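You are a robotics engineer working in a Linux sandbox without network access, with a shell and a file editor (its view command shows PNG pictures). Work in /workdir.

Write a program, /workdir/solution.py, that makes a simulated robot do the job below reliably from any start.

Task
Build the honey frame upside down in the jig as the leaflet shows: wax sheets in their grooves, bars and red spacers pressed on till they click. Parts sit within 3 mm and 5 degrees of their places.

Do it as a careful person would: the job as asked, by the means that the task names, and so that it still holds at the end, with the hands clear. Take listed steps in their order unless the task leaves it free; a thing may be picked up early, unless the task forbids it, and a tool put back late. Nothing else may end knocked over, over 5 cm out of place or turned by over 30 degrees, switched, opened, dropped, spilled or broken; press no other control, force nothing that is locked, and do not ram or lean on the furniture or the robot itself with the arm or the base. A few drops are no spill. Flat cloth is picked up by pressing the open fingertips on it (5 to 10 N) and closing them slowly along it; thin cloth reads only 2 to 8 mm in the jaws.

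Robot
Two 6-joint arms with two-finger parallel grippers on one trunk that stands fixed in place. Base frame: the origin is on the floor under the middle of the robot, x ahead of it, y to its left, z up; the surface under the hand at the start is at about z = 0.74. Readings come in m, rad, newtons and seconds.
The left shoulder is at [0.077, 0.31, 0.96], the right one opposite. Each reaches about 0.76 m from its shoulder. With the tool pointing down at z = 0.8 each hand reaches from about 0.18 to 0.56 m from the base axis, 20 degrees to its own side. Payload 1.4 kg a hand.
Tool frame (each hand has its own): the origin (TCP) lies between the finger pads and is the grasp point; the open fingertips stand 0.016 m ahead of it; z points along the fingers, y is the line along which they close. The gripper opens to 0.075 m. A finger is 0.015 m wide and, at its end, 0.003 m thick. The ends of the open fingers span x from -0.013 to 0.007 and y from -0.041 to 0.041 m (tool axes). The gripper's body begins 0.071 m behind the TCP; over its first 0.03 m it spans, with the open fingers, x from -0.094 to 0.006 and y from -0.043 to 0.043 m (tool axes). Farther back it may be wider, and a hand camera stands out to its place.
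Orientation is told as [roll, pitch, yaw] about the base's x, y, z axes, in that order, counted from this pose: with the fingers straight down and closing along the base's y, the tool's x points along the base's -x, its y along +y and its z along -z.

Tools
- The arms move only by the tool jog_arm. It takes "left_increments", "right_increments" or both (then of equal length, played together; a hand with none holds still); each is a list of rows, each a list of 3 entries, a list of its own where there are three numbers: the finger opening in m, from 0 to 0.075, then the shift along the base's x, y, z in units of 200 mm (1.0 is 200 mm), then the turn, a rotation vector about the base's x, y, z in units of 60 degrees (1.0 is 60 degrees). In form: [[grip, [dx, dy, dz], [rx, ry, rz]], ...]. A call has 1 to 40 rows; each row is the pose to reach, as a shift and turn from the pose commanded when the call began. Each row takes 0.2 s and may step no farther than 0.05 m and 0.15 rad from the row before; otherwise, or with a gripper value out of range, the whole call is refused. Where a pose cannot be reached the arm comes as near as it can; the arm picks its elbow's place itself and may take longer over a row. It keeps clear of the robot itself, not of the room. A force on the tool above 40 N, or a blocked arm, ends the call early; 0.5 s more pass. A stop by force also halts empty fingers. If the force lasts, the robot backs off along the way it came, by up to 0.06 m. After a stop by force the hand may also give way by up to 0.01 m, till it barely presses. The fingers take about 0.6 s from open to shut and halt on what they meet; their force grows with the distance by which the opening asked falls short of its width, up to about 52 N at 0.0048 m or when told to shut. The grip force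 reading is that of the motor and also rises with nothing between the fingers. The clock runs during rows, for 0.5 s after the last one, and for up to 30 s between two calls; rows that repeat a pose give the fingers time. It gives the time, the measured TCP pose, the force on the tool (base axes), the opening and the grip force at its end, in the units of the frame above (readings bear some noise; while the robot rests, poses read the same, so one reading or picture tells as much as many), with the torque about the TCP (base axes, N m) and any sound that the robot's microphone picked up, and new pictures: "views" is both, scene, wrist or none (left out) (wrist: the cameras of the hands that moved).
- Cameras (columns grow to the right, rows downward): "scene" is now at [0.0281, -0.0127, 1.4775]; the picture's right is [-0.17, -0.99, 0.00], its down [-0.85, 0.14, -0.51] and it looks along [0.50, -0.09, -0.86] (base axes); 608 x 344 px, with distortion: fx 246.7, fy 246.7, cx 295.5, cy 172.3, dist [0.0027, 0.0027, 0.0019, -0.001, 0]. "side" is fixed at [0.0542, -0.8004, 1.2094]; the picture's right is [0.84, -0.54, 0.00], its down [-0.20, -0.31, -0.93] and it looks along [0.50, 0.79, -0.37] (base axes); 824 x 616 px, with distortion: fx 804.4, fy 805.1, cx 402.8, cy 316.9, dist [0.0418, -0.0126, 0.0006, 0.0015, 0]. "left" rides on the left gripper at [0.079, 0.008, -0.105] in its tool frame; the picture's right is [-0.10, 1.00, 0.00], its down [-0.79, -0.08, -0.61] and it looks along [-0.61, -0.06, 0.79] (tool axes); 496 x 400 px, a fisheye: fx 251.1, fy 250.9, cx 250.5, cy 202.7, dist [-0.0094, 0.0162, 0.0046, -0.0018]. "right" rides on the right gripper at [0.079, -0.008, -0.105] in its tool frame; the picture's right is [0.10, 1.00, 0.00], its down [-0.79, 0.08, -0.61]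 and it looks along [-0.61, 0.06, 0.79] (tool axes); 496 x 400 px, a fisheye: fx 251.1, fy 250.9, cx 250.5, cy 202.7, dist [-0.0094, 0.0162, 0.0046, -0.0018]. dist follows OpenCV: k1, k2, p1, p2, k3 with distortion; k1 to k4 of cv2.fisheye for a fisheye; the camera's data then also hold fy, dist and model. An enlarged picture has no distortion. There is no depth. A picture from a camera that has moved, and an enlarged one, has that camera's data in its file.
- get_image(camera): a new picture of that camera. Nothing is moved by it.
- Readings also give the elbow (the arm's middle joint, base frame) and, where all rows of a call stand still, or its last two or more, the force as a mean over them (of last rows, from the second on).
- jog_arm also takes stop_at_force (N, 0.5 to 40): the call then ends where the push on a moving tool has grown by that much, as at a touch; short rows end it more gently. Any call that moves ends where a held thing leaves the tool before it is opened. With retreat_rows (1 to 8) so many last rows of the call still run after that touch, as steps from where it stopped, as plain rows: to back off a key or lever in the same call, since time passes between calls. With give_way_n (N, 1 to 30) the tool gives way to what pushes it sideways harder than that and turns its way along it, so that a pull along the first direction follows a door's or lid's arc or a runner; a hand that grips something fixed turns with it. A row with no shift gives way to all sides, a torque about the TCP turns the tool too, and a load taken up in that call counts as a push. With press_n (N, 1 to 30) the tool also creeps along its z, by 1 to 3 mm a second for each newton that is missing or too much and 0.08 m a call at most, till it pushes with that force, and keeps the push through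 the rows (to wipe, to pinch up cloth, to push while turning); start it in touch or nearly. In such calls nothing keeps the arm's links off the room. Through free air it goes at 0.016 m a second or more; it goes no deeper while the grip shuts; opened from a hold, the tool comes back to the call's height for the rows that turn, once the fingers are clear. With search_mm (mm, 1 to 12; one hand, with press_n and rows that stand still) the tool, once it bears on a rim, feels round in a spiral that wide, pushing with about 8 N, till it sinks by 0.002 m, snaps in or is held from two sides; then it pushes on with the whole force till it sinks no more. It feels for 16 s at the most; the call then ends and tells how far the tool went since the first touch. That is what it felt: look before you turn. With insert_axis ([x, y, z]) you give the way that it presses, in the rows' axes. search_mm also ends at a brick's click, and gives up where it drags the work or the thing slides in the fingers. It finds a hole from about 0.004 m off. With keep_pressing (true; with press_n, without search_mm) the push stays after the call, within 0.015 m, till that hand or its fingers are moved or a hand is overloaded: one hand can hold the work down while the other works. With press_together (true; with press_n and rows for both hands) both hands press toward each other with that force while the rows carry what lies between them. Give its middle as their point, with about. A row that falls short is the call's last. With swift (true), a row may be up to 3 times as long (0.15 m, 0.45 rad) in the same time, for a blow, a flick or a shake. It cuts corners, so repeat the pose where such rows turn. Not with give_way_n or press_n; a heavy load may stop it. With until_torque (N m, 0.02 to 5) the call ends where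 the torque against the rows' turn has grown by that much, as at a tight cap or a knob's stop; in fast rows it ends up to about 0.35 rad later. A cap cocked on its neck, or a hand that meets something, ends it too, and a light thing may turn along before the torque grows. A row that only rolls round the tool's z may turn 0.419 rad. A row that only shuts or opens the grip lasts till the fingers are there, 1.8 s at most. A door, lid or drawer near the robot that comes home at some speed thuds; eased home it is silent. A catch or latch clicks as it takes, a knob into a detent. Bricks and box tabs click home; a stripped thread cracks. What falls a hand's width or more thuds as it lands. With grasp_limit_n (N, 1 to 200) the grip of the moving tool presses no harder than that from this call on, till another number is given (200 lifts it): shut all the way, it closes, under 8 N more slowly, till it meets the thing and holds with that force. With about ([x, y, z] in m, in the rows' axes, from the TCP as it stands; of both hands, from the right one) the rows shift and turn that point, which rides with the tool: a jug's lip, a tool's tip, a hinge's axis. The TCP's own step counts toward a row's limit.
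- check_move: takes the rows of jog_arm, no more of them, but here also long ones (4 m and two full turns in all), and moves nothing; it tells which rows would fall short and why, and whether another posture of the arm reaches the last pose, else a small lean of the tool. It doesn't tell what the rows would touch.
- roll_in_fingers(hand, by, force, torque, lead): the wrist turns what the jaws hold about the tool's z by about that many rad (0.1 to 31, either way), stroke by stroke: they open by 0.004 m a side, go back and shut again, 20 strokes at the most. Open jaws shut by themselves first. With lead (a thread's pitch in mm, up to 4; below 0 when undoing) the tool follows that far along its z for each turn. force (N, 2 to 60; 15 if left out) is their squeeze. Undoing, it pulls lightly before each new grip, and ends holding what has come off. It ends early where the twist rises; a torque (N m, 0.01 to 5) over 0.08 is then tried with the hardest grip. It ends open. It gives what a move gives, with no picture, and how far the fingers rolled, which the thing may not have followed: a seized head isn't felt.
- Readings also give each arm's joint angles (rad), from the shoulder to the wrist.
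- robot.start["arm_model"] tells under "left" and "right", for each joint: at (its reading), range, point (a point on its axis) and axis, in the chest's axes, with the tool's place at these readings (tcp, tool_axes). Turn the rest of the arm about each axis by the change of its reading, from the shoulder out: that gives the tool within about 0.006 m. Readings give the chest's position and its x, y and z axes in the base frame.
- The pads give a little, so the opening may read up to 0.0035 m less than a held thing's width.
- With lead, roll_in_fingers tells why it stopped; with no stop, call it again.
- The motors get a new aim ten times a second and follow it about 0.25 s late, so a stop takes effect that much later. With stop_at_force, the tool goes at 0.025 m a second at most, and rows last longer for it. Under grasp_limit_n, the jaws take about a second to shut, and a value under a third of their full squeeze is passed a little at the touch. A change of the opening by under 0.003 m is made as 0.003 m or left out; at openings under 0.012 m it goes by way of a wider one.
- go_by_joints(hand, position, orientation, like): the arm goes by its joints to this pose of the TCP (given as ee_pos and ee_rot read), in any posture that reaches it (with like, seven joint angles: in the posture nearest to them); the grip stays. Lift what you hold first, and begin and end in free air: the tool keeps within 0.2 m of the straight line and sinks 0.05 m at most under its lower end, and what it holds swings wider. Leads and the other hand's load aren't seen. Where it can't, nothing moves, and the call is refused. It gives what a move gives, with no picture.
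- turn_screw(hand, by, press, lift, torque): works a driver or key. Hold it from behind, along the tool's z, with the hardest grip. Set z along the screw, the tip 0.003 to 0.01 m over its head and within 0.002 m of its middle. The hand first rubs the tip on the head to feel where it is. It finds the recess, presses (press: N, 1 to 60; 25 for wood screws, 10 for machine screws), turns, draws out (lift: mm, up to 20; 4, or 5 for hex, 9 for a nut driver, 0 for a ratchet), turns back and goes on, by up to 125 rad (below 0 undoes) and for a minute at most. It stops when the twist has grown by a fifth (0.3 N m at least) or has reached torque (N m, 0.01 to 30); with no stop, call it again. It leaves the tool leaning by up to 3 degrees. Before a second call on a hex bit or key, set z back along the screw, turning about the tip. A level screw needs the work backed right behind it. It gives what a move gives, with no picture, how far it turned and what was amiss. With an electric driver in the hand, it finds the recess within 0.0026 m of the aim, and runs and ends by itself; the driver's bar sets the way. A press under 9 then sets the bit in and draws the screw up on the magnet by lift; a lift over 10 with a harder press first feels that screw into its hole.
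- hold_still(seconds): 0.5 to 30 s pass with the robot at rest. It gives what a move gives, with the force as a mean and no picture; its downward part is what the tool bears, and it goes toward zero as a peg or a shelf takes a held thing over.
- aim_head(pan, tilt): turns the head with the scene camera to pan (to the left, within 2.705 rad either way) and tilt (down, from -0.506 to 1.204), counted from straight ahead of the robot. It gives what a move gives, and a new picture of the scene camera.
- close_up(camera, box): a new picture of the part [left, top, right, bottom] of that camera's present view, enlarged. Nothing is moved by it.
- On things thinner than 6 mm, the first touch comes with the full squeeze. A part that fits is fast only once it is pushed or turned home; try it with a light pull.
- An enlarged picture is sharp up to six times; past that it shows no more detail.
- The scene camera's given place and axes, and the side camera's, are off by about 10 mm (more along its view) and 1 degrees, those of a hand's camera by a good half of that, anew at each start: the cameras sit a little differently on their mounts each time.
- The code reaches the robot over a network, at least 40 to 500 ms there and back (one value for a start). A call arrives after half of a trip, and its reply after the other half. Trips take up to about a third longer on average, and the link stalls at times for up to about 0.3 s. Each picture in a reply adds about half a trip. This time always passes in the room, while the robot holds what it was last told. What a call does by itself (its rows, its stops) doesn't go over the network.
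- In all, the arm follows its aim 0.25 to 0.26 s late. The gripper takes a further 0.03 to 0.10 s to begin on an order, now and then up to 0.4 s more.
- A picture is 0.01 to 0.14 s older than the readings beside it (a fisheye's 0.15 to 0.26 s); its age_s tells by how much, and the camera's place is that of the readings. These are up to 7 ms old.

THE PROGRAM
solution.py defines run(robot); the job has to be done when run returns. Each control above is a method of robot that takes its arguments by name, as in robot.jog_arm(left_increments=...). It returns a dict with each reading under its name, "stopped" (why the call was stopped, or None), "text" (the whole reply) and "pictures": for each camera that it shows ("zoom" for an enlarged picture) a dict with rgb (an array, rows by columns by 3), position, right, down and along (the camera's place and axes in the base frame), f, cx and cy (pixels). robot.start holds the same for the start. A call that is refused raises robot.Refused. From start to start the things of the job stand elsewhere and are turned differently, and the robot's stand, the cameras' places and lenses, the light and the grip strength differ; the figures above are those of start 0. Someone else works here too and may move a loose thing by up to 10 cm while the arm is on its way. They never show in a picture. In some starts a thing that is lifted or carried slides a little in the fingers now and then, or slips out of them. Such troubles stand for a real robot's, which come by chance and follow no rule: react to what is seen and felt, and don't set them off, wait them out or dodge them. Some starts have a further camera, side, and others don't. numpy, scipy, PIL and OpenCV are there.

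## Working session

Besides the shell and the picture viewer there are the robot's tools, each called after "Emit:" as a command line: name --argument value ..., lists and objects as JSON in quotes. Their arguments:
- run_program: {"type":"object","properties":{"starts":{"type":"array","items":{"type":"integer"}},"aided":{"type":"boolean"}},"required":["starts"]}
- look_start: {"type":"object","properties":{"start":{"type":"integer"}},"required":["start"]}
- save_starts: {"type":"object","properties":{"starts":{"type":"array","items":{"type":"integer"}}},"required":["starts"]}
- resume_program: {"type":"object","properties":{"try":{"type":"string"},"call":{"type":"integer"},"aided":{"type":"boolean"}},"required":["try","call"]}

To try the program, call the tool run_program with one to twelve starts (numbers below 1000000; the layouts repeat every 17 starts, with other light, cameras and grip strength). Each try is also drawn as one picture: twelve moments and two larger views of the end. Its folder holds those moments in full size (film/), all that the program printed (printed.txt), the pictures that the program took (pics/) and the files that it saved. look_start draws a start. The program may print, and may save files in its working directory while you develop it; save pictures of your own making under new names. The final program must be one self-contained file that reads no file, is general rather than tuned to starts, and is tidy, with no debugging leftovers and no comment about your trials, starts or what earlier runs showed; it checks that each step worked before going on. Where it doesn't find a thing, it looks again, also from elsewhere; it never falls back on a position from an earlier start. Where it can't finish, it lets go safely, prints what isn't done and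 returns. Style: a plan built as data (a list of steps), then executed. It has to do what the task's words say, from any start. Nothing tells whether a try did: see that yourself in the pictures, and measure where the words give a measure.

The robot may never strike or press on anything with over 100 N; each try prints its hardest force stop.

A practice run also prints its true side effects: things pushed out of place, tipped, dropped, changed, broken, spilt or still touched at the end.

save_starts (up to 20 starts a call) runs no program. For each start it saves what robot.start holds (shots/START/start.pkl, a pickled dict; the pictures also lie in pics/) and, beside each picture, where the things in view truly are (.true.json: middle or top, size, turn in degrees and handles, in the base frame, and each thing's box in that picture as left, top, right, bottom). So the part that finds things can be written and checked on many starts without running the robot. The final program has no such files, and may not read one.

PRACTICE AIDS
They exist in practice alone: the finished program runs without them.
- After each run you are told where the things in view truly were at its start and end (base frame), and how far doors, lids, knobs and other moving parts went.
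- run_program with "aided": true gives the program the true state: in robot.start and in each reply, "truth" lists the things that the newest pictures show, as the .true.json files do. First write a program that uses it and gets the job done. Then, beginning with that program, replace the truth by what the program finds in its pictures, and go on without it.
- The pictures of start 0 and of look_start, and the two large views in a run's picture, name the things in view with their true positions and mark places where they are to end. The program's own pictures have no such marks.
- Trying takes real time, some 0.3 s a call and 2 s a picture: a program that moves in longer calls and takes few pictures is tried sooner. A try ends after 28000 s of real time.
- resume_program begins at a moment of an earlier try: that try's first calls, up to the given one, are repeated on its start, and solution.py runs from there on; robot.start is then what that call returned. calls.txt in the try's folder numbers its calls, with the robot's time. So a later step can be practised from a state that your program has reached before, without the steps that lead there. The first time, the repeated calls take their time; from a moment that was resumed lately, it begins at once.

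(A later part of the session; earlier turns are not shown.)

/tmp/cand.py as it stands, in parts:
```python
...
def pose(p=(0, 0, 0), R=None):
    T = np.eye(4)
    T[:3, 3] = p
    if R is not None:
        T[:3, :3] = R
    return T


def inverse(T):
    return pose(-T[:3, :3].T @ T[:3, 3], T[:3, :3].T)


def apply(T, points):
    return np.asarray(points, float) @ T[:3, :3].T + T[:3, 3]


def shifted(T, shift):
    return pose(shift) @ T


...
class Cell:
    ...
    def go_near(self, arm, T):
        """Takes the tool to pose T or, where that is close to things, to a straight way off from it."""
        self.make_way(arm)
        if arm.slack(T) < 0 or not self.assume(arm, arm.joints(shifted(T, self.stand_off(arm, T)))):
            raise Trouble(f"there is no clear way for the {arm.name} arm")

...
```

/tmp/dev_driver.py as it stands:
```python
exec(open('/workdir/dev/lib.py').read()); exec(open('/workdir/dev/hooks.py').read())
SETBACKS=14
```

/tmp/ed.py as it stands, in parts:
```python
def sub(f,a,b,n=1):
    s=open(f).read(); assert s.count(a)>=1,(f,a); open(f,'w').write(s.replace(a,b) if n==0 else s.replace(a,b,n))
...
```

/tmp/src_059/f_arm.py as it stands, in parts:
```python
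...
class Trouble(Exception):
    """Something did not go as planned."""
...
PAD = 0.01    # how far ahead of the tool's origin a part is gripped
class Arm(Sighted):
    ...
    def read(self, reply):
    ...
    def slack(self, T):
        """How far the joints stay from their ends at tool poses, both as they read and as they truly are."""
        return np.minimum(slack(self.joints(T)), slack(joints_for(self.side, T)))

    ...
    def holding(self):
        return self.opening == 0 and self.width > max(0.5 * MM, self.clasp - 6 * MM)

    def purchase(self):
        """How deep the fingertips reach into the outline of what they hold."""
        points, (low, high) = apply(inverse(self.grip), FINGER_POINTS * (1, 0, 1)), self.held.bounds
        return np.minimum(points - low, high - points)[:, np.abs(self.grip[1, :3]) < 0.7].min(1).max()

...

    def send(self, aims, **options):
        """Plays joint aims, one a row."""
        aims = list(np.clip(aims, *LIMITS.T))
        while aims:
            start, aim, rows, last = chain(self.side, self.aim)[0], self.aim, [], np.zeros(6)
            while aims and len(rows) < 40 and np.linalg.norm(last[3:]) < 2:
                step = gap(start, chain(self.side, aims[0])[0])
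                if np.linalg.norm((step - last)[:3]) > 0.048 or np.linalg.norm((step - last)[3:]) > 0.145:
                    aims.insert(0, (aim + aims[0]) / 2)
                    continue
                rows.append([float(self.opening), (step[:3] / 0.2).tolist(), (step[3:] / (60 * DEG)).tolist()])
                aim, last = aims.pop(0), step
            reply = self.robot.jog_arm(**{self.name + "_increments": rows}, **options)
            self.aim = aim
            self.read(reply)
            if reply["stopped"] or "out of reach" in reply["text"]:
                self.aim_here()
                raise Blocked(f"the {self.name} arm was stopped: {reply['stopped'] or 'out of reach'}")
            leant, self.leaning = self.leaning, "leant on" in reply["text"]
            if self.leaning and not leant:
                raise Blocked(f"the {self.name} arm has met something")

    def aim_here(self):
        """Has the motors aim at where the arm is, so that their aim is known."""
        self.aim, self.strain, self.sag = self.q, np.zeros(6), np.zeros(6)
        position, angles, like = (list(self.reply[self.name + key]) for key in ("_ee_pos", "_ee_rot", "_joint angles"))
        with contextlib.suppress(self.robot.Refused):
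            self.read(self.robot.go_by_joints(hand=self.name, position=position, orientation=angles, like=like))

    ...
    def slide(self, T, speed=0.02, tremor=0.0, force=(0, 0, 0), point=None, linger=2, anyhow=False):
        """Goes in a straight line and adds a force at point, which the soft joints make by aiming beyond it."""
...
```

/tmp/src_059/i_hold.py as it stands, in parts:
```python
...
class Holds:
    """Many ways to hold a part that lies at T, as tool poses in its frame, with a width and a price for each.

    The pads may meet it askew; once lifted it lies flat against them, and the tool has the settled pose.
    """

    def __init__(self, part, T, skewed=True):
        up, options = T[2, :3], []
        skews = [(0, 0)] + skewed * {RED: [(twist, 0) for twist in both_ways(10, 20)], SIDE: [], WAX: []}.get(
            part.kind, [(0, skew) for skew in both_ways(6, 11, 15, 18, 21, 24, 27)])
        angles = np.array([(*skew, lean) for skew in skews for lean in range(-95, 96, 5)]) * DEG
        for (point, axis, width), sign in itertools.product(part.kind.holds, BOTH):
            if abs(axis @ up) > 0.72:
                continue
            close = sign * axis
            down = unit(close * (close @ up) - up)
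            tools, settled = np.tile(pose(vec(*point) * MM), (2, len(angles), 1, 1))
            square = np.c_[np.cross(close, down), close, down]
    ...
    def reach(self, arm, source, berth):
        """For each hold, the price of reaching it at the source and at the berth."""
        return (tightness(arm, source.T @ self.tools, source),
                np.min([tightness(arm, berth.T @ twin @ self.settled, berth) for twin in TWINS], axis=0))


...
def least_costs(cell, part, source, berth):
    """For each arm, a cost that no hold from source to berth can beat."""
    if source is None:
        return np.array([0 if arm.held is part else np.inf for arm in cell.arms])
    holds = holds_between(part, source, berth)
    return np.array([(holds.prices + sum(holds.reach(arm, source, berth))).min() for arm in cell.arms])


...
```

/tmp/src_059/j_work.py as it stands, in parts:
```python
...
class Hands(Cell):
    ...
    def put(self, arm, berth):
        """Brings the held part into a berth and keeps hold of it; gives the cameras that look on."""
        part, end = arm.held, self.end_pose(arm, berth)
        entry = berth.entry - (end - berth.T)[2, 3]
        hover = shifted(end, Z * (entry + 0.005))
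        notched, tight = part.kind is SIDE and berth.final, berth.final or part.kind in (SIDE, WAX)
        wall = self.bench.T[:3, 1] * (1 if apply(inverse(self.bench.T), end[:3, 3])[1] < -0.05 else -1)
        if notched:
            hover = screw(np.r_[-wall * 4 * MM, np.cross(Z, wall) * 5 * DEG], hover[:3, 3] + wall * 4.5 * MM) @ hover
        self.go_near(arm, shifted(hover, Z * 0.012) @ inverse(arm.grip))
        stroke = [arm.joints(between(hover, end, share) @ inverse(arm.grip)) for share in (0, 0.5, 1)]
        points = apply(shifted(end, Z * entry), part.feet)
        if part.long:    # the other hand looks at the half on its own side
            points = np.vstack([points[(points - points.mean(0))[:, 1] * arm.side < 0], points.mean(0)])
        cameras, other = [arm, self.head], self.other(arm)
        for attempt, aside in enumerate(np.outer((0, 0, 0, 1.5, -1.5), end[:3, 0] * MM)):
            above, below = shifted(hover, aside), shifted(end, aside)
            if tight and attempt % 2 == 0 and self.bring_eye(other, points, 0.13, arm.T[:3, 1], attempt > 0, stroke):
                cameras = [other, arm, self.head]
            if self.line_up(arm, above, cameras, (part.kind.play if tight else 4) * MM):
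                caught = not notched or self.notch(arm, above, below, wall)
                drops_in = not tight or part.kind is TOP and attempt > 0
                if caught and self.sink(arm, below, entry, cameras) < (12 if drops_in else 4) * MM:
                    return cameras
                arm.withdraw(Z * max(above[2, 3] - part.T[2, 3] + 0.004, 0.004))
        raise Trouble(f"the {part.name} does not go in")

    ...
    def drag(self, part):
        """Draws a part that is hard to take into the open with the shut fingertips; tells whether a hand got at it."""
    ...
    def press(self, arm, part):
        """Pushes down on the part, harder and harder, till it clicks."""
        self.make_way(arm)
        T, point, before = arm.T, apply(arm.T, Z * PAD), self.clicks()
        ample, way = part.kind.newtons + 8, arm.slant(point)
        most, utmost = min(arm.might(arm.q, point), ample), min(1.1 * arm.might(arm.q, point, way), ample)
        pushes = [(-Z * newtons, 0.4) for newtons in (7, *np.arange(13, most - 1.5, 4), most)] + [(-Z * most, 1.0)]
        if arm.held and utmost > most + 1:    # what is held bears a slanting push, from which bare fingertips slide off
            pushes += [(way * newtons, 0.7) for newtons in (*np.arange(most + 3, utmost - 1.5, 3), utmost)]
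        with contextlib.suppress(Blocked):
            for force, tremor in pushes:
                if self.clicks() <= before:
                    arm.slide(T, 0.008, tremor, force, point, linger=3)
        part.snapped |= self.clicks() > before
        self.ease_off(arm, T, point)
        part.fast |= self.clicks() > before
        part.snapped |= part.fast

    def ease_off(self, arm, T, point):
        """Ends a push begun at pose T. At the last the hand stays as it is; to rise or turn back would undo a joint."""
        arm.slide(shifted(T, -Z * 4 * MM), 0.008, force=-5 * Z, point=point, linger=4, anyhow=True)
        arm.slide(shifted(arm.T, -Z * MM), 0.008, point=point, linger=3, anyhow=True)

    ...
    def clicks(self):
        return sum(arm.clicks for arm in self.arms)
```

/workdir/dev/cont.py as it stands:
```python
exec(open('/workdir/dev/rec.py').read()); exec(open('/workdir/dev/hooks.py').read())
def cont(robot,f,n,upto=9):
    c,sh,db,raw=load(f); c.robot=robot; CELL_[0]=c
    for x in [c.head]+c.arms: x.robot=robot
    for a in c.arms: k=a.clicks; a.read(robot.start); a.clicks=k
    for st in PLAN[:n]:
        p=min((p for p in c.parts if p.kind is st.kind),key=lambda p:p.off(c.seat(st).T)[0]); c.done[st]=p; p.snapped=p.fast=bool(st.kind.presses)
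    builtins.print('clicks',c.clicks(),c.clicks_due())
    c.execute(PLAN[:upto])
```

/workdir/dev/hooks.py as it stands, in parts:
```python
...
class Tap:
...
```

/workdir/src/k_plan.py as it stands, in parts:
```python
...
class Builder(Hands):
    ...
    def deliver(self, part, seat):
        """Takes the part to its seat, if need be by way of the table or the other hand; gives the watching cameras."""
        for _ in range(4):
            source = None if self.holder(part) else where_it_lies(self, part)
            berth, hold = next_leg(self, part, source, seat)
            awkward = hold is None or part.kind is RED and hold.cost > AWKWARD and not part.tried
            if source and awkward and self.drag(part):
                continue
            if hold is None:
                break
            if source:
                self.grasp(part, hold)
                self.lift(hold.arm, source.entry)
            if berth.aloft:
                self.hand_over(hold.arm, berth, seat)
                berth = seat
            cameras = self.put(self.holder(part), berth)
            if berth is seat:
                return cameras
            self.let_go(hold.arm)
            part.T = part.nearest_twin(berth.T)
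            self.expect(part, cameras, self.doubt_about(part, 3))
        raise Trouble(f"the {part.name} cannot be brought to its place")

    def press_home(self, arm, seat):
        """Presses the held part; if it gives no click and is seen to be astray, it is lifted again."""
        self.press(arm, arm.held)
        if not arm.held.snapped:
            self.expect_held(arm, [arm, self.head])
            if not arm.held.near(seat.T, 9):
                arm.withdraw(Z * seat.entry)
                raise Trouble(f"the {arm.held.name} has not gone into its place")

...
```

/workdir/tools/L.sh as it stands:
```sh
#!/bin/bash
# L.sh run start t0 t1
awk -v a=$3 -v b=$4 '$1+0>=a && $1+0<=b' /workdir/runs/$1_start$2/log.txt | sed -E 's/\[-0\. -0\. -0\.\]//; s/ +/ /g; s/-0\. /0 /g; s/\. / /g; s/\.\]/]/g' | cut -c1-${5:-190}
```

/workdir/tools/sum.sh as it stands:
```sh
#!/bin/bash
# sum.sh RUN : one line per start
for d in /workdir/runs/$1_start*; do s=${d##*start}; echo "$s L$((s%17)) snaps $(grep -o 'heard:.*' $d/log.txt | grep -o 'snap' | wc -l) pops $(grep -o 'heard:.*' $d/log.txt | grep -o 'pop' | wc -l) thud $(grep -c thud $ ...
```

View /tmp/ov.png

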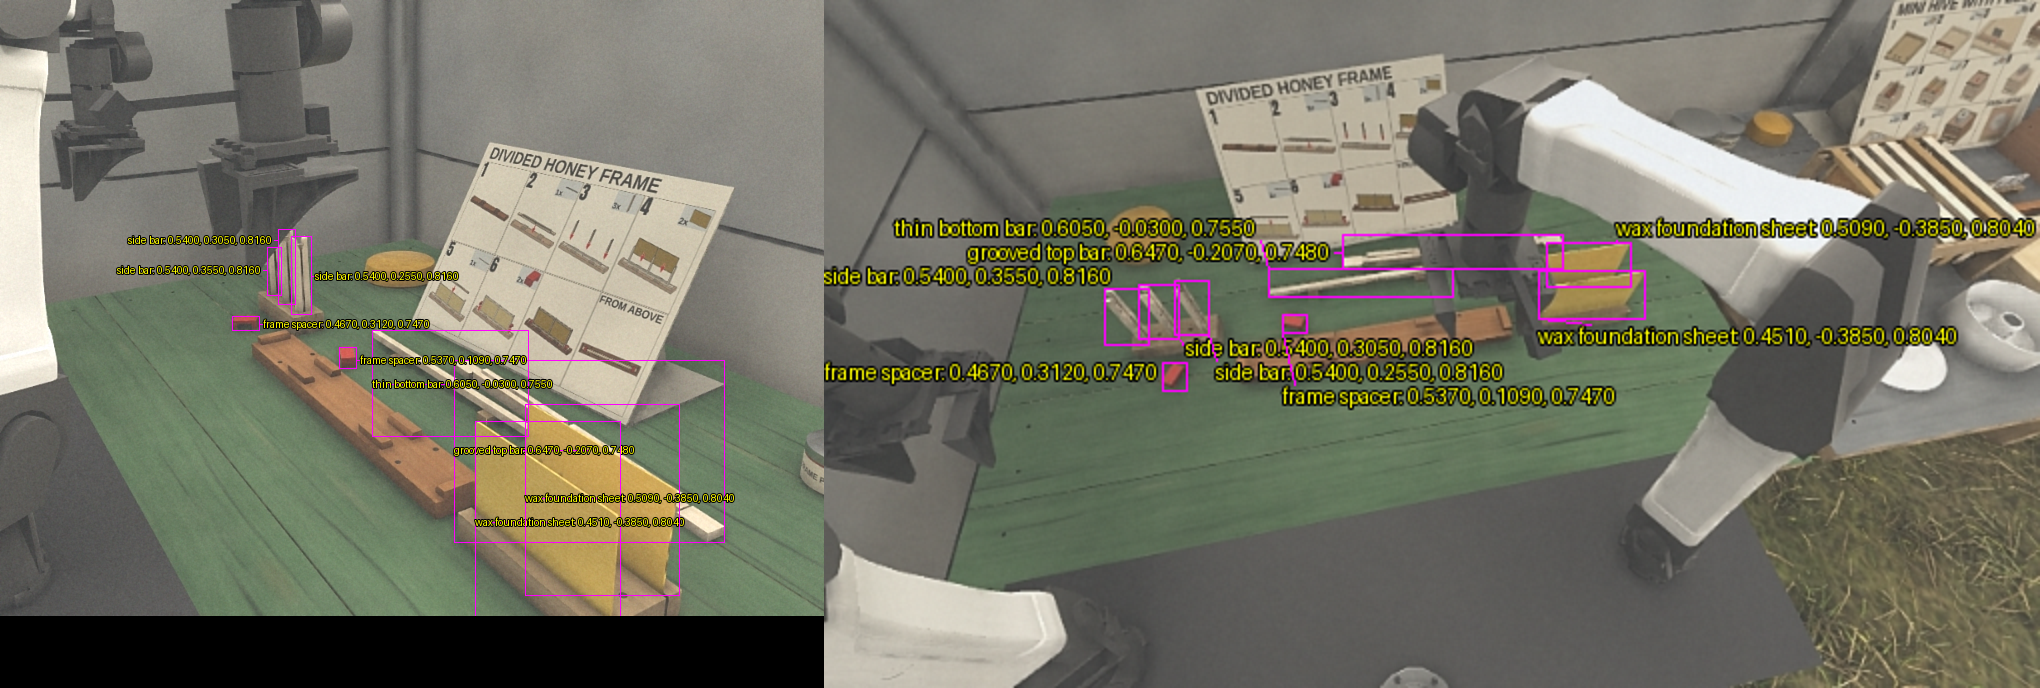

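```bash
cd /workdir/src; cat /tmp/ed.py; cat > /tmp/e60.py <<'E'
exec(open('/tmp/ed.py').read())
# no holds at all
sub('i_hold.py','''    The pads may meet it askew; once lifted it lies flat against them, and the tool has the settled pose.
    """

    def __init__(self, part, T, skewed=True):
        up, options = T[2, :3], []
''','''    The pads may meet it askew; once lifted it lies flat against them, and the tool has the settled pose.
    A sheet that lies flat offers none.
    """

    def __init__(self, part, T, skewed=True):
        up, options = T[2, :3], [(np.empty((0, 4, 4)), np.empty((0, 4, 4)), [], [])]
''')
sub('i_hold.py','''sum(holds.reach(arm, source, berth))).min() for''','''sum(holds.reach(arm, source, berth))).min(initial=np.inf) for''')
sub('k_plan.py','''            if source and awkward and self.drag(part):
                continue
            if hold is None:
                break
''','''            if source and awkward and part.kind is not WAX and self.drag(part):
                continue
            if hold is None:
                part.lost = source is not None    # it may lie otherwise than it seemed to
                break
''')
# a part held by its edge is not pressed
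sub('k_plan.py','''        """Presses the held part; if it gives no click and is seen to be astray, it is lifted again."""
        self.press(arm, arm.held)
''','''        """Presses the held part, unless it hangs by an edge; if it gives no click and is astray, it is lifted again."""
        if arm.purchase() > 2 * MM:
            self.press(arm, arm.held)
''')
sub('j_work.py','''                if self.clicks() <= before:
                    arm.slide(T, 0.008, tremor, force, point, linger=3)
        part.snapped |= self.clicks() > before
        self.ease_off(arm, T, point)
''','''                if self.clicks() <= before and not arm.slid_off(T):
                    arm.slide(T, 0.008, tremor, force, point, linger=3)
        part.snapped |= self.clicks() > before
        if arm.slid_off(T):    # on its way back it would sweep the frame along
            arm.aim_here()
            raise Trouble(f"the fingers have slid off the {part.name}")
        self.ease_off(arm, T, point)
''')
sub('f_arm.py','''    def send(self, aims, **options):
''','''    def slid_off(self, T):
        """Whether the hand has lost the footing which it had at pose T."""
        return np.linalg.norm((self.T - T)[:3, 3]) > 0.022 or self.held is not None and not self.holding()

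    def send(self, aims, **options):
''')
# a long bar arrives high enough to be looked at first
sub('j_work.py','''        self.go_near(arm, shifted(hover, Z * 0.012) @ inverse(arm.grip))
''','''        high = shifted(hover, Z * 0.055) @ inverse(arm.grip)    # the far end of a long bar may droop on the way
        drooping = part.kind is BOTTOM and berth.final and arm.slack(high) > 0.08
        self.go_near(arm, high if drooping else shifted(hover, Z * 0.012) @ inverse(arm.grip))
''')
E
python3 /tmp/e60.py; cd ..; python3 tools/build.py /tmp/b.py; python3 -m pyflakes /tmp/b.py 2>&1 | head; awk 'length>120' /tmp/b.py
```

```text
def sub(f,a,b,n=1):
    s=open(f).read(); assert s.count(a)>=1,(f,a); open(f,'w').write(s.replace(a,b) if n==0 else s.replace(a,b,n))
def cut(f,a,b,new):
    s=open(f).read(); i=s.index(a); j=s.index(b,i+1) if b else len(s); open(f,'w').write(s[:i]+new+s[j:])
2308 lines, longest 120 over 120: 0
python3.13: No module named pyflakes
```

```bash
cd /workdir/src; cat > /tmp/e61.py <<'E'
exec(open('/tmp/ed.py').read())
sub('f_arm.py','''        """Whether the hand has lost the footing which it had at pose T."""
        return np.linalg.norm((self.T - T)[:3, 3]) > 0.022 or self.held is not None and not self.holding()
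''','''        """Whether the fingers have lost what they held, or what they stood on at pose T."""
        return not self.holding() if self.held else np.linalg.norm((self.T - T)[:3, 3]) > 0.02
''')
sub('j_work.py','''        T, point, before = arm.T, apply(arm.T, Z * PAD), self.clicks()
''','''        T, point, seated, before = arm.T, apply(arm.T, Z * PAD), part.T, self.clicks()
''')
sub('j_work.py','''            arm.aim_here()
            raise Trouble(f"the fingers have slid off''','''            arm.held, part.T = None, seated
            arm.aim_here()
            raise Trouble(f"the fingers have slid off''')
E
python3 /tmp/e61.py; cd ..; cat > solution.py <<'E'
exec(open('/workdir/dev/cont.py').read())
SETBACKS=6
def run(robot): cont(Tap(robot),'/workdir/runs/059_start226/v058.pkl',6,9)
E
cat dev/lib.py | head -20
```

```text
import sys,pickle,time,glob,json
for _f in sorted(glob.glob('/workdir/src/[a-y]_*.py')): exec(compile(open(_f).read(),_f,'exec'))
np.set_printoptions(precision=2,suppress=True,linewidth=170)
def draw(v,groups,scale=2,gain=1.2):
    im=cv2.resize(np.clip(v.rgb*gain,0,255).astype(np.uint8),None,fx=scale,fy=scale,interpolation=cv2.INTER_CUBIC)
    for g in groups:
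        if g.view is not v: continue
        uv=v.project(apply(g.body.T,g.local))[0]; m=g.matches(1.2).max(1)/g.worth if hasattr(g,'quality') else np.zeros(len(uv))
        for u,k in zip(uv,m):
            cv2.circle(im,tuple(np.rint(((u+0.5)*scale-0.5)*16).astype(int)),18,(0,60,255) if k>0.4 else (255,0,60),-1,cv2.LINE_AA,4)
    return im
def tile(ims,n,out):
    h=max(i.shape[0] for i in ims); w=max(i.shape[1] for i in ims); W=np.zeros((h*((len(ims)+n-1)//n),w*n,3),np.uint8)
    for k,i in enumerate(ims): W[(k//n)*h:(k//n)*h+i.shape[0],(k%n)*w:(k%n)*w+i.shape[1]]=i
    cv2.imwrite(out,W[...,::-1])
def read_pose(r,h): return pose(r[h+'_ee_pos'],Rotation.from_euler('xyz',r[h+'_ee_rot']).as_matrix()@DOWN)
def true_things(s):
    seen={}
    for f in glob.glob(f'/workdir/shots/{s%17}/pics/*.true.json'):
        for th in json.load(open(f))['things']: seen[(th['name'],tuple(th['centre']))]=th
```

Emit:
resume_program --try "059_start226" --call 413

```text
start 226: the program ran to its end; ended at 1489 s after 235 calls; force stops 0; side effects: none; picture: runs/060_start226/film.png
truly, at the start (base frame, m): grooved top bar middle [0.548, 0.095, 0.748], turned -88.0 degrees; wax foundation sheet middle [0.451, -0.285, 0.804], turned -90.0 degrees; wax foundation sheet middle [0.509, -0.285, 0.804], turned -90.0 degrees; side bar middle [0.54, 0.455, 0.816], turned -90.0 degrees; side bar middle [0.54, 0.405, 0.816], turned -90.0 degrees; side bar middle [0.54, 0.355, 0.816], turned -90.0 degrees; thin bottom bar middle [0.609, 0.057, 0.755], turned -91.0 degrees; frame spacer middle [0.449, 0.403, 0.747], turned -82.0 degrees; frame spacer middle [0.398, 0.252, 0.747], turned -130.0 degrees
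truly, at the end (base frame, m): grooved top bar middle [0.465, 0.07, 0.768], turned -90.0 degrees; wax foundation sheet middle [0.464, 0.157, 0.83], turned -90.0 degrees; wax foundation sheet middle [0.465, -0.016, 0.83], turned -90.0 degrees; side bar middle [0.464, 0.244, 0.83], turned -90.0 degrees; side bar middle [0.465, 0.07, 0.83], turned -90.0 degrees; side bar middle [0.465, -0.103, 0.83], turned -90.0 degrees; thin bottom bar middle [0.465, 0.07, 0.895], turned -90.0 degrees; frame spacer middle [0.465, -0.12, 0.768], turned 89.0 degrees; frame spacer middle [0.464, 0.261, 0.768], turned 92.0 degrees
clicks 3 3
```

```bash
cd /workdir; tools/L.sh 060 226 0 1080 170 | head -60; tools/sum.sh 060
```

```text
 919.9 >> 5.01 times; it has an f, cx and cy of its own
 919.9 >> 5.01 times; it has an f, cx and cy of its own
 921.5 jaws l 0 w8.6 F[2.3 0 0.8] 36.9
 922.9 jaws r 15 w15.2 F[-0.2 0.3 0.3] 0.0
 930.8 travel r 1 [-0.32 -0.25 0.34 -0.34 0 0 ] [0 -5 0 -2 -2 2] w15.2 F[2.5 0.1 1.3]
 931.8 aim_here r [2 1 0 -1 -1 -0]
 931.8 v001 s:0.73/328 d1.0 | side bar 0.62 0.73/53 [0.3 -173.7 20.3 0 -0.3 0.1] mv0.5 f3 t0.2
 931.8 ##### bottom bar SEAT [0 0 150 0 0 0] l0.48@[0,85,19] w9 t40 k0 t0.0
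 931.8 off l start [0 0 30] 4 34
 935.5 slide l [0.4 0.9 2.5 0 -0.3 0.2] miss1.9 w8.6 F[-3.9 0.5 -1.9]
 937.4 travel l 1 [-0.17 0.45 -0.29 -0.37 -0.67 -1.35] [-1 -9 12 -12 2 4] w8.6 F[-3.8 -0.9 -2.2]
 945.4 travel r 1 [1.23 0.57 0.05 -0.73 -1.28 -0.74] [-1 2 -9 8 10 -14] w15.2 F[-0.5 -1.9 0.8]
 945.4 v002 r:0.58/25 d1.3 r:0.60/36 d1.3 r:0.67/41 d1.3 l:0.79/14 d2.1 l:0.90/95 d2.1 s:0.81/192 d1.5 s:0.81/234 d1.5 | bottom bar 0.63 0.84/157 [0.4 1.6 220.1 0.7 1.2 -
 952.5 slide l [0.5 -1.2 0.7 -0.1 0 0 ] miss1.5 w8.6 F[1 0 -0.2]
 952.5 v003 r:0.60/57 d0.3 r:0.72/93 d0.3 r:0.65/75 d0.3 l:0.84/28 d1.3 l:0.79/137 d1.3 s:0.74/208 d0.5 s:0.74/280 d0.5 | bottom bar 0.81 0.84/154 [0.4 -0.5 175.1 0.1 0 0
 960.6 steady l [0.7 0.3 -0.7 0.1 0 -0.1] miss0.9 w8.6 F[2.8 0 0.3] sag [-1 -3 0 0 -3 2] 8s
 960.6 v004 r:0.65/71 d0.2 r:0.70/123 d0.2 r:0.62/86 d0.2 l:0.81/34 d0.6 l:0.80/142 d0.6 s:0.67/212 d0.3 s:0.73/285 d0.3 | bottom bar 0.79 0.83/164 [0.2 -0.1 163.7 0.3 0 
 967.4 part [-1.3 -0.7 159 0 0.3 -0.1] w8.6 F[-1.2 -0.6 -1 ]
 969.7 part [-1.8 0.1 153 0 0.3 -0.1] w8.6 F[-1.3 -0.5 -0.5]
 971.9 part [-0.3 -0.8 150.7 -0.2 0.2 0 ] w8.6 F[3.9 0.7 0.9]
 971.9 == put done purchase 0.5 
 971.9 v005 l:0.84/56 d0.6 l:0.83/136 d0.6 s:0.82/192 d0.2 s:0.76/273 d0.2 | bottom bar 0.78 0.90/122 [0.3 -0.2 150.2 -0.1 -0.5 0 ] mv1.0 f4 t0.9
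 976.0 jaws l 23 w22.6 F[0 0 0.3] 0.0
 978.8 slide l [-0.9 -1.1 1.1 0 0 0 ] miss1.4 w22.6 F[-5.2 0.4 -2.6]
 978.8 == let_go done 
 978.8 v006 r:0.64/95 d0.6 r:0.70/146 d0.6 r:0.68/91 d0.6 l:0.78/108 d0.4 l:0.79/132 d0.4 s:0.84/196 d0.2 s:0.79/286 d0.2 | bottom bar 0.74 0.85/180 [0.3 -0.3 150.1 0 -0.
 978.8 ### press bottom bar [0 0 0] l1.01@[0,20,4] w10 t20 k1
 991.1 travel r 1 [-0.32 -0.25 0.34 -0.34 0 0 ] [4 -4 -3 -4 -5 -1] w15.2 F[1.7 -0.3 1.6]
 992.1 aim_here r [3 0 1 -1 -3 -4]
 992.1 off l goal [0 0 20] 18 36
 995.8 travel l 2 [-0.44 0.59 -0.42 -0.4 -0.3 -1.09] [-1 0 2 2 -3 3] w31.6 F[-4.6 2.4 -0.8]
 995.8 v007 l:0.76/178 d0.8 l:0.83/210 d0.8 s:0.79/338 d0.2 s:0.72/302 d0.2 | bottom bar 0.93 0.96/158 [0.5 -0.4 150 0 -1.7 0 ] mv0.3 f4 t0.9
1002.2 steady l [-0.9 0.5 -1.1 0.2 0.3 0 ] miss1.1 w31.6 F[1.1 -1.1 -0.3] sag [0 -2 -2 0 -3 1] 6s
1002.2 v008 l:0.78/161 d1.2 l:0.83/189 d1.2 s:0.79/332 d0.1 s:0.70/283 d0.1 | bottom bar 0.92 0.94/152 [0.5 -0.4 150.1 0 -1.9 0 ] mv0.1 f4 t0.9
1007.2 slide l [-0.1 -0.6 2.2 -0.2 0.2 -0.2] miss0.9 w31.6 F[0.6 0.6 1.7]
1011.1 steady l [-0.7 0.9 0.2 0.1 0.2 0.2] miss1.1 w31.6 F[3.8 -0.8 2.1] sag [-1 -2 -2 -3 -3 -1] 4s
1015.3 jaws l 0 w9.2 F[-0.7 0.3 0.1] 33.6
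1015.3 == grasp done 
1015.3 v009 l:0.56/22 d1.3 s:0.76/308 d0.2 s:0.67/266 d0.2 | bottom bar 0.88 0.92/100 [0 -0.3 151.2 -0.1 -2.1 0 ] mv1.2 f3 t0.6
1019.8 >> heard: snap, pop
1019.8 part [0.4 -0.2 150.3 -0.2 -0.1 0 ] w9.2 F[-8.5 4.7 -2.9]
1021.8 slide l [-0.7 -0.7 -1 0.1 0.3 -0.1] miss1.4 w9.2 F[0.2 0.4 7.3] push 7
1023.8 slide l [-2.2 1.1 -2.4 0.1 0.6 0.2] miss3.1 w9.2 F[-0.2 -1 11.2] push 13
1026.0 slide l [-2.9 0.4 -3.3 0.2 0.7 0 ] miss3.3 w9.2 F[1.8 -0.8 15 ] push 17
1028.2 slide l [-3.7 0.7 -4.2 0.4 1.1 0.1] miss4.3 w9.2 F[3 -1.1 19.4] push 21
1030.5 slide l [-5.3 1.6 -6.7 0.5 1.5 0.2] miss6.5 w9.2 F[0.3 -0.7 21 ] push 25
1033.3 slide l [-5.4 1 -6.9 0.7 1.8 0.1] miss6.5 w9.2 F[1.3 -0.2 24.1] push 28
1036.1 slide l [-5.6 1.9 -7.2 0.6 1.8 0.4] miss7.5 w9.2 F[3.6 -0.9 25.6] push 28
1039.7 slide l [-2.9 -0.7 -7.7 0.2 1.1 0 ] miss4.2 w9.2 F[-0.1 1.5 27.4] push 31
1045.7 == press done clicks 3 
1047.1 jaws l 23 w23.2 F[0.6 -0.1 0.7] 0.1
1050.2 slide l [0.6 -0.8 1 -0.3 -0.2 -0.2] miss1.1 w23.2 F[-3.3 0.8 -3 ]
1050.2 == let_go done 
1050.2 ### press bottom bar [0 -173 0] r0.92@[0,-154,4] w10 t20 k0
1050.2 off l start [0 0 20] 17 36
1053.2 slide l [-0.3 -1.2 -0.4 0.1 0.1 -0.2] miss1.3 w23.2 F[-3.5 1 -1.7]
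1059.3 travel l 1 [0.32 -0.25 0.34 -0.34 0 0 ] [-6 -6 -6 5 2 -0] w23.2 F[2.7 -0.4 2.9]
1060.3 aim_here l [-1 0 1 -1 -2 -1]
1060.3 off r goal [0 0 10] 19 28
1066.5 travel r 1 [0.47 0.59 -0.4 -0.45 0.33 1.03] [-1 1 4 -6 -4 -3] w32.0 F[-3.9 -1.4 -2.1]
226 L5 snaps 4 pops 1 thud 0 done 3 setb 0 via 1 repress 2 noroute 2 leant 0 purch 6 6 5  1488.9 jaws r 50 w50.4 F[-0.1 0.2 -0.1] 0.0
```

```bash
cd /workdir; cp /tmp/dev_driver.py solution.py; rm -rf /tmp/src_061; cp -r src /tmp/src_061
```

```text
(no output)
```

Emit:
run_program --starts '[275,276,277,278,280,281,282,285,286,287,289,295]'

```text
start 275: the program ran to its end; ended at 1620 s after 702 calls; force stops 0; side effects: none; picture: runs/061_start275/film.png
truly, at the start (base frame, m): grooved top bar middle [0.557, -0.016, 0.748], turned -89.0 degrees; wax foundation sheet middle [0.451, -0.385, 0.804], turned -90.0 degrees; wax foundation sheet middle [0.509, -0.385, 0.804], turned -90.0 degrees; side bar middle [0.54, 0.355, 0.816], turned -90.0 degrees; side bar middle [0.54, 0.305, 0.816], turned -90.0 degrees; side bar middle [0.54, 0.255, 0.816], turned -90.0 degrees; thin bottom bar middle [0.606, -0.028, 0.755], turned -90.0 degrees; frame spacer middle [0.708, 0.239, 0.747], turned 55.0 degrees; frame spacer middle [0.524, 0.411, 0.747], turned -75.0 degrees
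truly, at the end (base frame, m): grooved top bar middle [0.465, -0.03, 0.768], turned -90.0 degrees; wax foundation sheet middle [0.464, 0.056, 0.83], turned 90.0 degrees; wax foundation sheet middle [0.465, -0.116, 0.83], turned 90.0 degrees; side bar middle [0.465, 0.144, 0.83], turned -89.0 degrees; side bar middle [0.465, -0.03, 0.83], turned -90.0 degrees; side bar middle [0.465, -0.203, 0.83], turned -90.0 degrees; thin bottom bar middle [0.465, -0.03, 0.895], turned -90.0 degrees; frame spacer middle [0.465, -0.22, 0.768], turned 89.0 degrees; frame spacer middle [0.465, 0.161, 0.768], turned -89.0 degrees
1121 setback: the spacer cannot be brought there as it is held

start 276: the program ran to its end; ended at 1272 s after 558 calls; force stops 0; side effects: none; picture: runs/061_start276/film.png
truly, at the start (base frame, m): grooved top bar middle [0.528, -0.006, 0.748], turned -90.0 degrees; wax foundation sheet middle [0.451, -0.385, 0.804], turned -90.0 degrees; wax foundation sheet middle [0.509, -0.385, 0.804], turned -90.0 degrees; side bar middle [0.54, 0.355, 0.816], turned -90.0 degrees; side bar middle [0.54, 0.305, 0.816], turned -90.0 degrees; side bar middle [0.54, 0.255, 0.816], turned -90.0 degrees; thin bottom bar middle [0.607, -0.049, 0.755], turned -92.0 degrees; frame spacer middle [0.262, 0.22, 0.747], turned -15.0 degrees; frame spacer middle [0.333, 0.132, 0.747], turned -41.0 degrees
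truly, at the end (base frame, m): grooved top bar middle [0.465, -0.029, 0.768], turned -90.0 degrees; wax foundation sheet middle [0.465, 0.057, 0.83], turned 90.0 degrees; wax foundation sheet middle [0.465, -0.116, 0.83], turned 90.0 degrees; side bar middle [0.465, 0.144, 0.83], turned -90.0 degrees; side bar middle [0.465, -0.029, 0.83], turned -90.0 degrees; side bar middle [0.466, -0.203, 0.83], turned -89.0 degrees; thin bottom bar middle [0.465, -0.029, 0.895], turned -90.0 degrees; frame spacer middle [0.466, -0.22, 0.768], turned -90.0 degrees; frame spacer middle [0.465, 0.161, 0.768], turned 90.0 degrees
905 setback: the spacer is not seen where it should be

start 277: the program ran to its end; ended at 1247 s after 525 calls; force stops 0; side effects: none; picture: runs/061_start277/film.png
truly, at the start (base frame, m): grooved top bar middle [0.548, 0.095, 0.748], turned -88.0 degrees; wax foundation sheet middle [0.451, -0.285, 0.804], turned -90.0 degrees; wax foundation sheet middle [0.509, -0.285, 0.804], turned -90.0 degrees; side bar middle [0.54, 0.455, 0.816], turned -90.0 degrees; side bar middle [0.54, 0.405, 0.816], turned -90.0 degrees; side bar middle [0.54, 0.355, 0.816], turned -90.0 degrees; thin bottom bar middle [0.609, 0.058, 0.755], turned -91.0 degrees; frame spacer middle [0.449, 0.403, 0.747], turned -82.0 degrees; frame spacer middle [0.397, 0.252, 0.747], turned -130.0 degrees
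truly, at the end (base frame, m): grooved top bar middle [0.465, 0.071, 0.768], turned -90.0 degrees; wax foundation sheet middle [0.465, 0.158, 0.83], turned -90.0 degrees; wax foundation sheet middle [0.465, -0.017, 0.83], turned -90.0 degrees; side bar middle [0.465, 0.244, 0.83], turned -90.0 degrees; side bar middle [0.465, 0.071, 0.83], turned -90.0 degrees; side bar middle [0.465, -0.103, 0.83], turned -90.0 degrees; thin bottom bar middle [0.465, 0.071, 0.895], turned -90.0 degrees; frame spacer middle [0.465, -0.12, 0.768], turned 89.0 degrees; frame spacer middle [0.465, 0.261, 0.768], turned 90.0 degrees

start 278: the program ran to its end; ended at 1310 s after 580 calls; force stops 0; side effects: none; picture: runs/061_start278/film.png
truly, at the start (base frame, m): grooved top bar middle [0.682, 0.025, 0.748], turned 91.0 degrees; wax foundation sheet middle [0.451, -0.385, 0.804], turned -90.0 degrees; wax foundation sheet middle [0.509, -0.385, 0.804], turned -90.0 degrees; side bar middle [0.54, 0.355, 0.816], turned -90.0 degrees; side bar middle [0.54, 0.305, 0.816], turned -90.0 degrees; side bar middle [0.54, 0.255, 0.816], turned -90.0 degrees; thin bottom bar middle [0.632, -0.05, 0.745], turned -89.0 degrees; frame spacer middle [0.577, 0.169, 0.747], turned 157.0 degrees; frame spacer middle [0.395, 0.005, 0.747], turned -5.0 degrees
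truly, at the end (base frame, m): grooved top bar middle [0.465, -0.03, 0.768], turned 90.0 degrees; wax foundation sheet middle [0.464, 0.056, 0.83], turned 90.0 degrees; wax foundation sheet middle [0.466, -0.116, 0.83], turned 90.0 degrees; side bar middle [0.465, 0.144, 0.83], turned -90.0 degrees; side bar middle [0.465, -0.03, 0.83], turned 90.0 degrees; side bar middle [0.465, -0.203, 0.83], turned -91.0 degrees; thin bottom bar middle [0.465, -0.03, 0.895], turned -90.0 degrees; frame spacer middle [0.465, -0.22, 0.768], turned -90.0 degrees; frame spacer middle [0.465, 0.161, 0.768], turned -89.0 degrees
937 setback: the spacer cannot be brought there as it is held

start 280: the program ran to its end; ended at 1410 s after 584 calls; force stops 0; side effects: none; picture: runs/061_start280/film.png
truly, at the start (base frame, m): grooved top bar middle [0.376, -0.073, 0.748], turned -91.0 degrees; wax foundation sheet middle [0.451, -0.335, 0.804], turned -90.0 degrees; wax foundation sheet middle [0.509, -0.335, 0.804], turned -90.0 degrees; side bar middle [0.54, 0.405, 0.816], turned -90.0 degrees; side bar middle [0.54, 0.355, 0.816], turned -90.0 degrees; side bar middle [0.54, 0.305, 0.816], turned -90.0 degrees; thin bottom bar middle [0.566, 0.007, 0.745], turned -97.0 degrees; frame spacer middle [0.693, 0.334, 0.747], turned -156.0 degrees; frame spacer middle [0.404, 0.313, 0.747], turned 56.0 degrees
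truly, at the end (base frame, m): grooved top bar middle [0.465, 0.02, 0.768], turned -90.0 degrees; wax foundation sheet middle [0.465, 0.107, 0.83], turned 90.0 degrees; wax foundation sheet middle [0.466, -0.066, 0.83], turned 90.0 degrees; side bar middle [0.464, 0.194, 0.83], turned -89.0 degrees; side bar middle [0.465, 0.02, 0.83], turned -90.0 degrees; side bar middle [0.466, -0.153, 0.83], turned -89.0 degrees; thin bottom bar middle [0.465, 0.02, 0.895], turned -90.0 degrees; frame spacer middle [0.466, -0.17, 0.768], turned 90.0 degrees; frame spacer middle [0.464, 0.211, 0.768], turned -90.0 degrees

start 281: the program ran to its end; ended at 1320 s after 580 calls; force stops 0; side effects: none; picture: runs/061_start281/film.png
truly, at the start (base frame, m): grooved top bar middle [0.325, 0.024, 0.748], turned 97.0 degrees; wax foundation sheet middle [0.451, -0.385, 0.804], turned -90.0 degrees; wax foundation sheet middle [0.509, -0.385, 0.804], turned -90.0 degrees; side bar middle [0.54, 0.355, 0.816], turned -90.0 degrees; side bar middle [0.54, 0.305, 0.816], turned -90.0 degrees; side bar middle [0.54, 0.255, 0.816], turned -90.0 degrees; thin bottom bar middle [0.585, -0.047, 0.752], turned -72.0 degrees; frame spacer middle [0.709, 0.253, 0.747], turned -9.0 degrees; frame spacer middle [0.59, 0.174, 0.747], turned -118.0 degrees
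truly, at the end (base frame, m): grooved top bar middle [0.465, -0.03, 0.768], turned 90.0 degrees; wax foundation sheet middle [0.464, 0.056, 0.83], turned 90.0 degrees; wax foundation sheet middle [0.464, -0.116, 0.83], turned 90.0 degrees; side bar middle [0.464, 0.144, 0.83], turned -90.0 degrees; side bar middle [0.465, -0.03, 0.83], turned -90.0 degrees; side bar middle [0.465, -0.203, 0.83], turned -90.0 degrees; thin bottom bar middle [0.465, -0.03, 0.895], turned -90.0 degrees; frame spacer middle [0.465, -0.22, 0.768], turned 90.0 degrees; frame spacer middle [0.464, 0.161, 0.768], turned 90.0 degrees

start 282: the program ran to its end; ended at 1225 s after 563 calls; force stops 0; side effects: none; picture: runs/061_start282/film.png
truly, at the start (base frame, m): grooved top bar middle [0.343, -0.098, 0.748], turned 94.0 degrees; wax foundation sheet middle [0.451, -0.435, 0.804], turned -90.0 degrees; wax foundation sheet middle [0.51, -0.435, 0.804], turned -90.0 degrees; side bar middle [0.54, 0.305, 0.816], turned -90.0 degrees; side bar middle [0.54, 0.255, 0.816], turned -90.0 degrees; side bar middle [0.54, 0.205, 0.816], turned -90.0 degrees; thin bottom bar middle [0.555, -0.092, 0.745], turned -86.0 degrees; frame spacer middle [0.581, 0.114, 0.747], turned 82.0 degrees; frame spacer middle [0.637, 0.159, 0.747], turned -156.0 degrees
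truly, at the end (base frame, m): grooved top bar middle [0.465, -0.079, 0.768], turned 90.0 degrees; wax foundation sheet middle [0.465, 0.008, 0.83], turned 90.0 degrees; wax foundation sheet middle [0.465, -0.167, 0.83], turned 90.0 degrees; side bar middle [0.465, 0.094, 0.83], turned -90.0 degrees; side bar middle [0.465, -0.079, 0.83], turned -90.0 degrees; side bar middle [0.466, -0.253, 0.83], turned -90.0 degrees; thin bottom bar middle [0.465, -0.079, 0.895], turned -90.0 degrees; frame spacer middle [0.465, 0.111, 0.768], turned 92.0 degrees; frame spacer middle [0.466, -0.27, 0.768], turned 90.0 degrees

start 285: the program ran to its end; ended at 1666 s after 736 calls; force stops 0; side effects: none; picture: runs/061_start285/film.png
truly, at the start (base frame, m): grooved top bar middle [0.548, -0.041, 0.748], turned -88.0 degrees; wax foundation sheet middle [0.451, -0.385, 0.804], turned -90.0 degrees; wax foundation sheet middle [0.509, -0.385, 0.804], turned -90.0 degrees; side bar middle [0.54, 0.355, 0.816], turned -90.0 degrees; side bar middle [0.54, 0.305, 0.816], turned -90.0 degrees; side bar middle [0.54, 0.255, 0.816], turned -90.0 degrees; thin bottom bar middle [0.605, -0.03, 0.755], turned -90.0 degrees; frame spacer middle [0.362, 0.201, 0.747], turned 65.0 degrees; frame spacer middle [0.47, 0.308, 0.747], turned 29.0 degrees
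truly, at the end (base frame, m): grooved top bar middle [0.465, -0.03, 0.768], turned -90.0 degrees; wax foundation sheet middle [0.465, 0.056, 0.83], turned 90.0 degrees; wax foundation sheet middle [0.464, -0.116, 0.83], turned 90.0 degrees; side bar middle [0.465, 0.143, 0.83], turned -90.0 degrees; side bar middle [0.465, -0.03, 0.83], turned -90.0 degrees; side bar middle [0.465, -0.204, 0.83], turned -90.0 degrees; thin bottom bar middle [0.465, -0.03, 0.895], turned -90.0 degrees; frame spacer middle [0.464, 0.16, 0.768], turned 90.0 degrees; frame spacer middle [0.465, -0.221, 0.768], turned 89.0 degrees
315 setback: there is no clear way for the left arm
1148 setback: the side bar is not seen where it should be

start 286: the program ran to its end; ended at 1189 s after 521 calls; force stops 0; side effects: none; picture: runs/061_start286/film.png
truly, at the start (base frame, m): grooved top bar middle [0.332, -0.112, 0.748], turned 66.0 degrees; wax foundation sheet middle [0.451, -0.435, 0.804], turned -90.0 degrees; wax foundation sheet middle [0.509, -0.435, 0.804], turned -90.0 degrees; side bar middle [0.54, 0.305, 0.816], turned -90.0 degrees; side bar middle [0.54, 0.255, 0.816], turned -90.0 degrees; side bar middle [0.54, 0.205, 0.816], turned -90.0 degrees; thin bottom bar middle [0.547, -0.061, 0.745], turned -97.0 degrees; frame spacer middle [0.413, 0.204, 0.747], turned 144.0 degrees; frame spacer middle [0.392, 0.319, 0.747], turned -160.0 degrees
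truly, at the end (base frame, m): grooved top bar middle [0.465, -0.08, 0.768], turned 90.0 degrees; wax foundation sheet middle [0.465, 0.006, 0.83], turned 90.0 degrees; wax foundation sheet middle [0.465, -0.167, 0.83], turned 90.0 degrees; side bar middle [0.465, 0.094, 0.83], turned -90.0 degrees; side bar middle [0.465, -0.08, 0.83], turned -90.0 degrees; side bar middle [0.466, -0.253, 0.83], turned -89.0 degrees; thin bottom bar middle [0.465, -0.08, 0.895], turned -90.0 degrees; frame spacer middle [0.465, 0.111, 0.768], turned -89.0 degrees; frame spacer middle [0.466, -0.27, 0.768], turned -90.0 degrees

start 287: the program ran to its end; ended at 1385 s after 612 calls; force stops 0; side effects: none; picture: runs/061_start287/film.png
truly, at the start (base frame, m): grooved top bar middle [0.542, 0.034, 0.748], turned -87.0 degrees; wax foundation sheet middle [0.451, -0.285, 0.804], turned -90.0 degrees; wax foundation sheet middle [0.509, -0.285, 0.804], turned -90.0 degrees; side bar middle [0.54, 0.455, 0.816], turned -90.0 degrees; side bar middle [0.54, 0.405, 0.816], turned -90.0 degrees; side bar middle [0.54, 0.355, 0.816], turned -90.0 degrees; thin bottom bar middle [0.605, 0.07, 0.755], turned -90.0 degrees; frame spacer middle [0.656, 0.322, 0.747], turned -36.0 degrees; frame spacer middle [0.322, 0.105, 0.747], turned -118.0 degrees
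truly, at the end (base frame, m): grooved top bar middle [0.465, 0.07, 0.768], turned -90.0 degrees; wax foundation sheet middle [0.465, 0.156, 0.83], turned -90.0 degrees; wax foundation sheet middle [0.465, -0.017, 0.83], turned -90.0 degrees; side bar middle [0.464, 0.243, 0.83], turned -90.0 degrees; side bar middle [0.465, 0.07, 0.83], turned -90.0 degrees; side bar middle [0.466, -0.104, 0.83], turned -90.0 degrees; thin bottom bar middle [0.465, 0.07, 0.895], turned -90.0 degrees; frame spacer middle [0.466, -0.121, 0.768], turned 89.0 degrees; frame spacer middle [0.464, 0.26, 0.768], turned 90.0 degrees
1198 setback: the spacer cannot be brought there as it is held

start 289: the program ran to its end; ended at 1125 s after 538 calls; force stops 0; side effects: none; picture: runs/061_start289/film.png
truly, at the start (base frame, m): grooved top bar middle [0.647, -0.207, 0.748], turned 87.0 degrees; wax foundation sheet middle [0.451, -0.385, 0.804], turned -90.0 degrees; wax foundation sheet middle [0.509, -0.385, 0.804], turned -90.0 degrees; side bar middle [0.54, 0.355, 0.816], turned -90.0 degrees; side bar middle [0.54, 0.305, 0.816], turned -90.0 degrees; side bar middle [0.54, 0.255, 0.816], turned -90.0 degrees; thin bottom bar middle [0.605, -0.03, 0.755], turned -90.0 degrees; frame spacer middle [0.467, 0.312, 0.747], turned -122.0 degrees; frame spacer middle [0.537, 0.109, 0.747], turned -24.0 degrees
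truly, at the end (base frame, m): grooved top bar middle [0.465, -0.03, 0.768], turned 90.0 degrees; wax foundation sheet middle [0.465, 0.057, 0.83], turned 90.0 degrees; wax foundation sheet middle [0.465, -0.116, 0.83], turned 90.0 degrees; side bar middle [0.465, 0.143, 0.83], turned -90.0 degrees; side bar middle [0.465, -0.03, 0.83], turned -90.0 degrees; side bar middle [0.465, -0.204, 0.83], turned -90.0 degrees; thin bottom bar middle [0.465, -0.03, 0.895], turned -90.0 degrees; frame spacer middle [0.465, 0.16, 0.768], turned 90.0 degrees; frame spacer middle [0.465, -0.221, 0.768], turned -91.0 degrees

start 295: the program ran to its end; ended at 1200 s after 558 calls; force stops 0; side effects: none; picture: runs/061_start295/film.png
truly, at the start (base frame, m): grooved top bar middle [0.682, 0.025, 0.748], turned 91.0 degrees; wax foundation sheet middle [0.451, -0.385, 0.804], turned -90.0 degrees; wax foundation sheet middle [0.509, -0.385, 0.804], turned -90.0 degrees; side bar middle [0.54, 0.355, 0.816], turned -90.0 degrees; side bar middle [0.54, 0.305, 0.816], turned -90.0 degrees; side bar middle [0.54, 0.255, 0.816], turned -90.0 degrees; thin bottom bar middle [0.632, -0.05, 0.745], turned -89.0 degrees; frame spacer middle [0.577, 0.169, 0.747], turned 157.0 degrees; frame spacer middle [0.395, 0.005, 0.747], turned -5.0 degrees
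truly, at the end (base frame, m): grooved top bar middle [0.465, -0.03, 0.768], turned 90.0 degrees; wax foundation sheet middle [0.465, 0.057, 0.83], turned 90.0 degrees; wax foundation sheet middle [0.466, -0.116, 0.83], turned 90.0 degrees; side bar middle [0.464, 0.144, 0.83], turned -89.0 degrees; side bar middle [0.465, -0.03, 0.83], turned -90.0 degrees; side bar middle [0.466, -0.203, 0.83], turned -89.0 degrees; thin bottom bar middle [0.465, -0.03, 0.895], turned -90.0 degrees; frame spacer middle [0.466, -0.22, 0.768], turned -90.0 degrees; frame spacer middle [0.464, 0.161, 0.768], turned -90.0 degrees
```

```bash
cd /workdir; tools/sum.sh 061; grep -H "heard: .*pop" runs/061_*/log.txt | sed 's/ \+/ /g'
```

```text
275 L3 snaps 7 pops 1 thud 0 done 9 setb 1 via 3 repress 1 noroute 1 leant 0 purch 7 10 10 11 27 36 4 6 7 6 5  1620.4 END cpu 230
276 L4 snaps 7 pops 1 thud 0 done 9 setb 1 via 1 repress 0 noroute 0 leant 0 purch 7 10 10 10 24 36 3 7 6 7  1271.4 END cpu 116
277 L5 snaps 6 pops 0 thud 0 done 9 setb 0 via 1 repress 0 noroute 5 leant 0 purch 7 10 9 4 23 36 4 6 6 6  1246.4 END cpu 138
278 L6 snaps 6 pops 0 thud 0 done 9 setb 1 via 2 repress 0 noroute 7 leant 0 purch 4 10 4 4 26 36 4 6 6 6 5  1309.8 END cpu 141
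280 L8 snaps 6 pops 0 thud 0 done 9 setb 0 via 1 repress 0 noroute 1 leant 0 purch 7 10 10 10 24 38 4 5 6 6  1409.5 END cpu 118
281 L9 snaps 7 pops 1 thud 0 done 9 setb 0 via 1 repress 1 noroute 0 leant 0 purch 7 10 10 10 23 36 4 5 6 7  1319.7 END cpu 118
282 L10 snaps 6 pops 0 thud 0 done 9 setb 0 via 1 repress 2 noroute 1 leant 0 purch 6 10 10 10 38 35 3 6 5 6  1225.3 END cpu 119
285 L13 snaps 8 pops 2 thud 0 done 9 setb 2 via 1 repress 8 noroute 2 leant 0 purch 7 10 10 11 25 35 3 5 5 5  1666.0 END cpu 137
286 L14 snaps 6 pops 0 thud 0 done 9 setb 0 via 1 repress 0 noroute 4 leant 0 purch 6 9 10 10 38 35 4 4 6 6  1188.8 END cpu 113
287 L15 snaps 7 pops 1 thud 0 done 9 setb 1 via 3 repress 1 noroute 1 leant 0 purch 7 10 10 4 29 36 4 6 5 6 6  1385.0 END cpu 190
289 L0 snaps 6 pops 0 thud 0 done 9 setb 0 via 1 repress 0 noroute 7 leant 0 purch 5 10 10 10 27 37 4 7 7 5  1124.5 END cpu 130
295 L6 snaps 6 pops 0 thud 0 done 9 setb 0 via 1 repress 1 noroute 4 leant 0 purch 6 10 10 4 27 38 4 7 6 5  1200.3 END cpu 120
runs/061_start275/log.txt:1066.8 >> heard: pop
runs/061_start276/log.txt: 866.9 >> heard: snap, pop
runs/061_start281/log.txt:1250.3 >> heard: pop
runs/061_start285/log.txt: 836.6 >> heard: pop
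runs/061_start285/log.txt:1428.2 >> heard: pop
runs/061_start287/log.txt: 697.6 >> heard: pop
```

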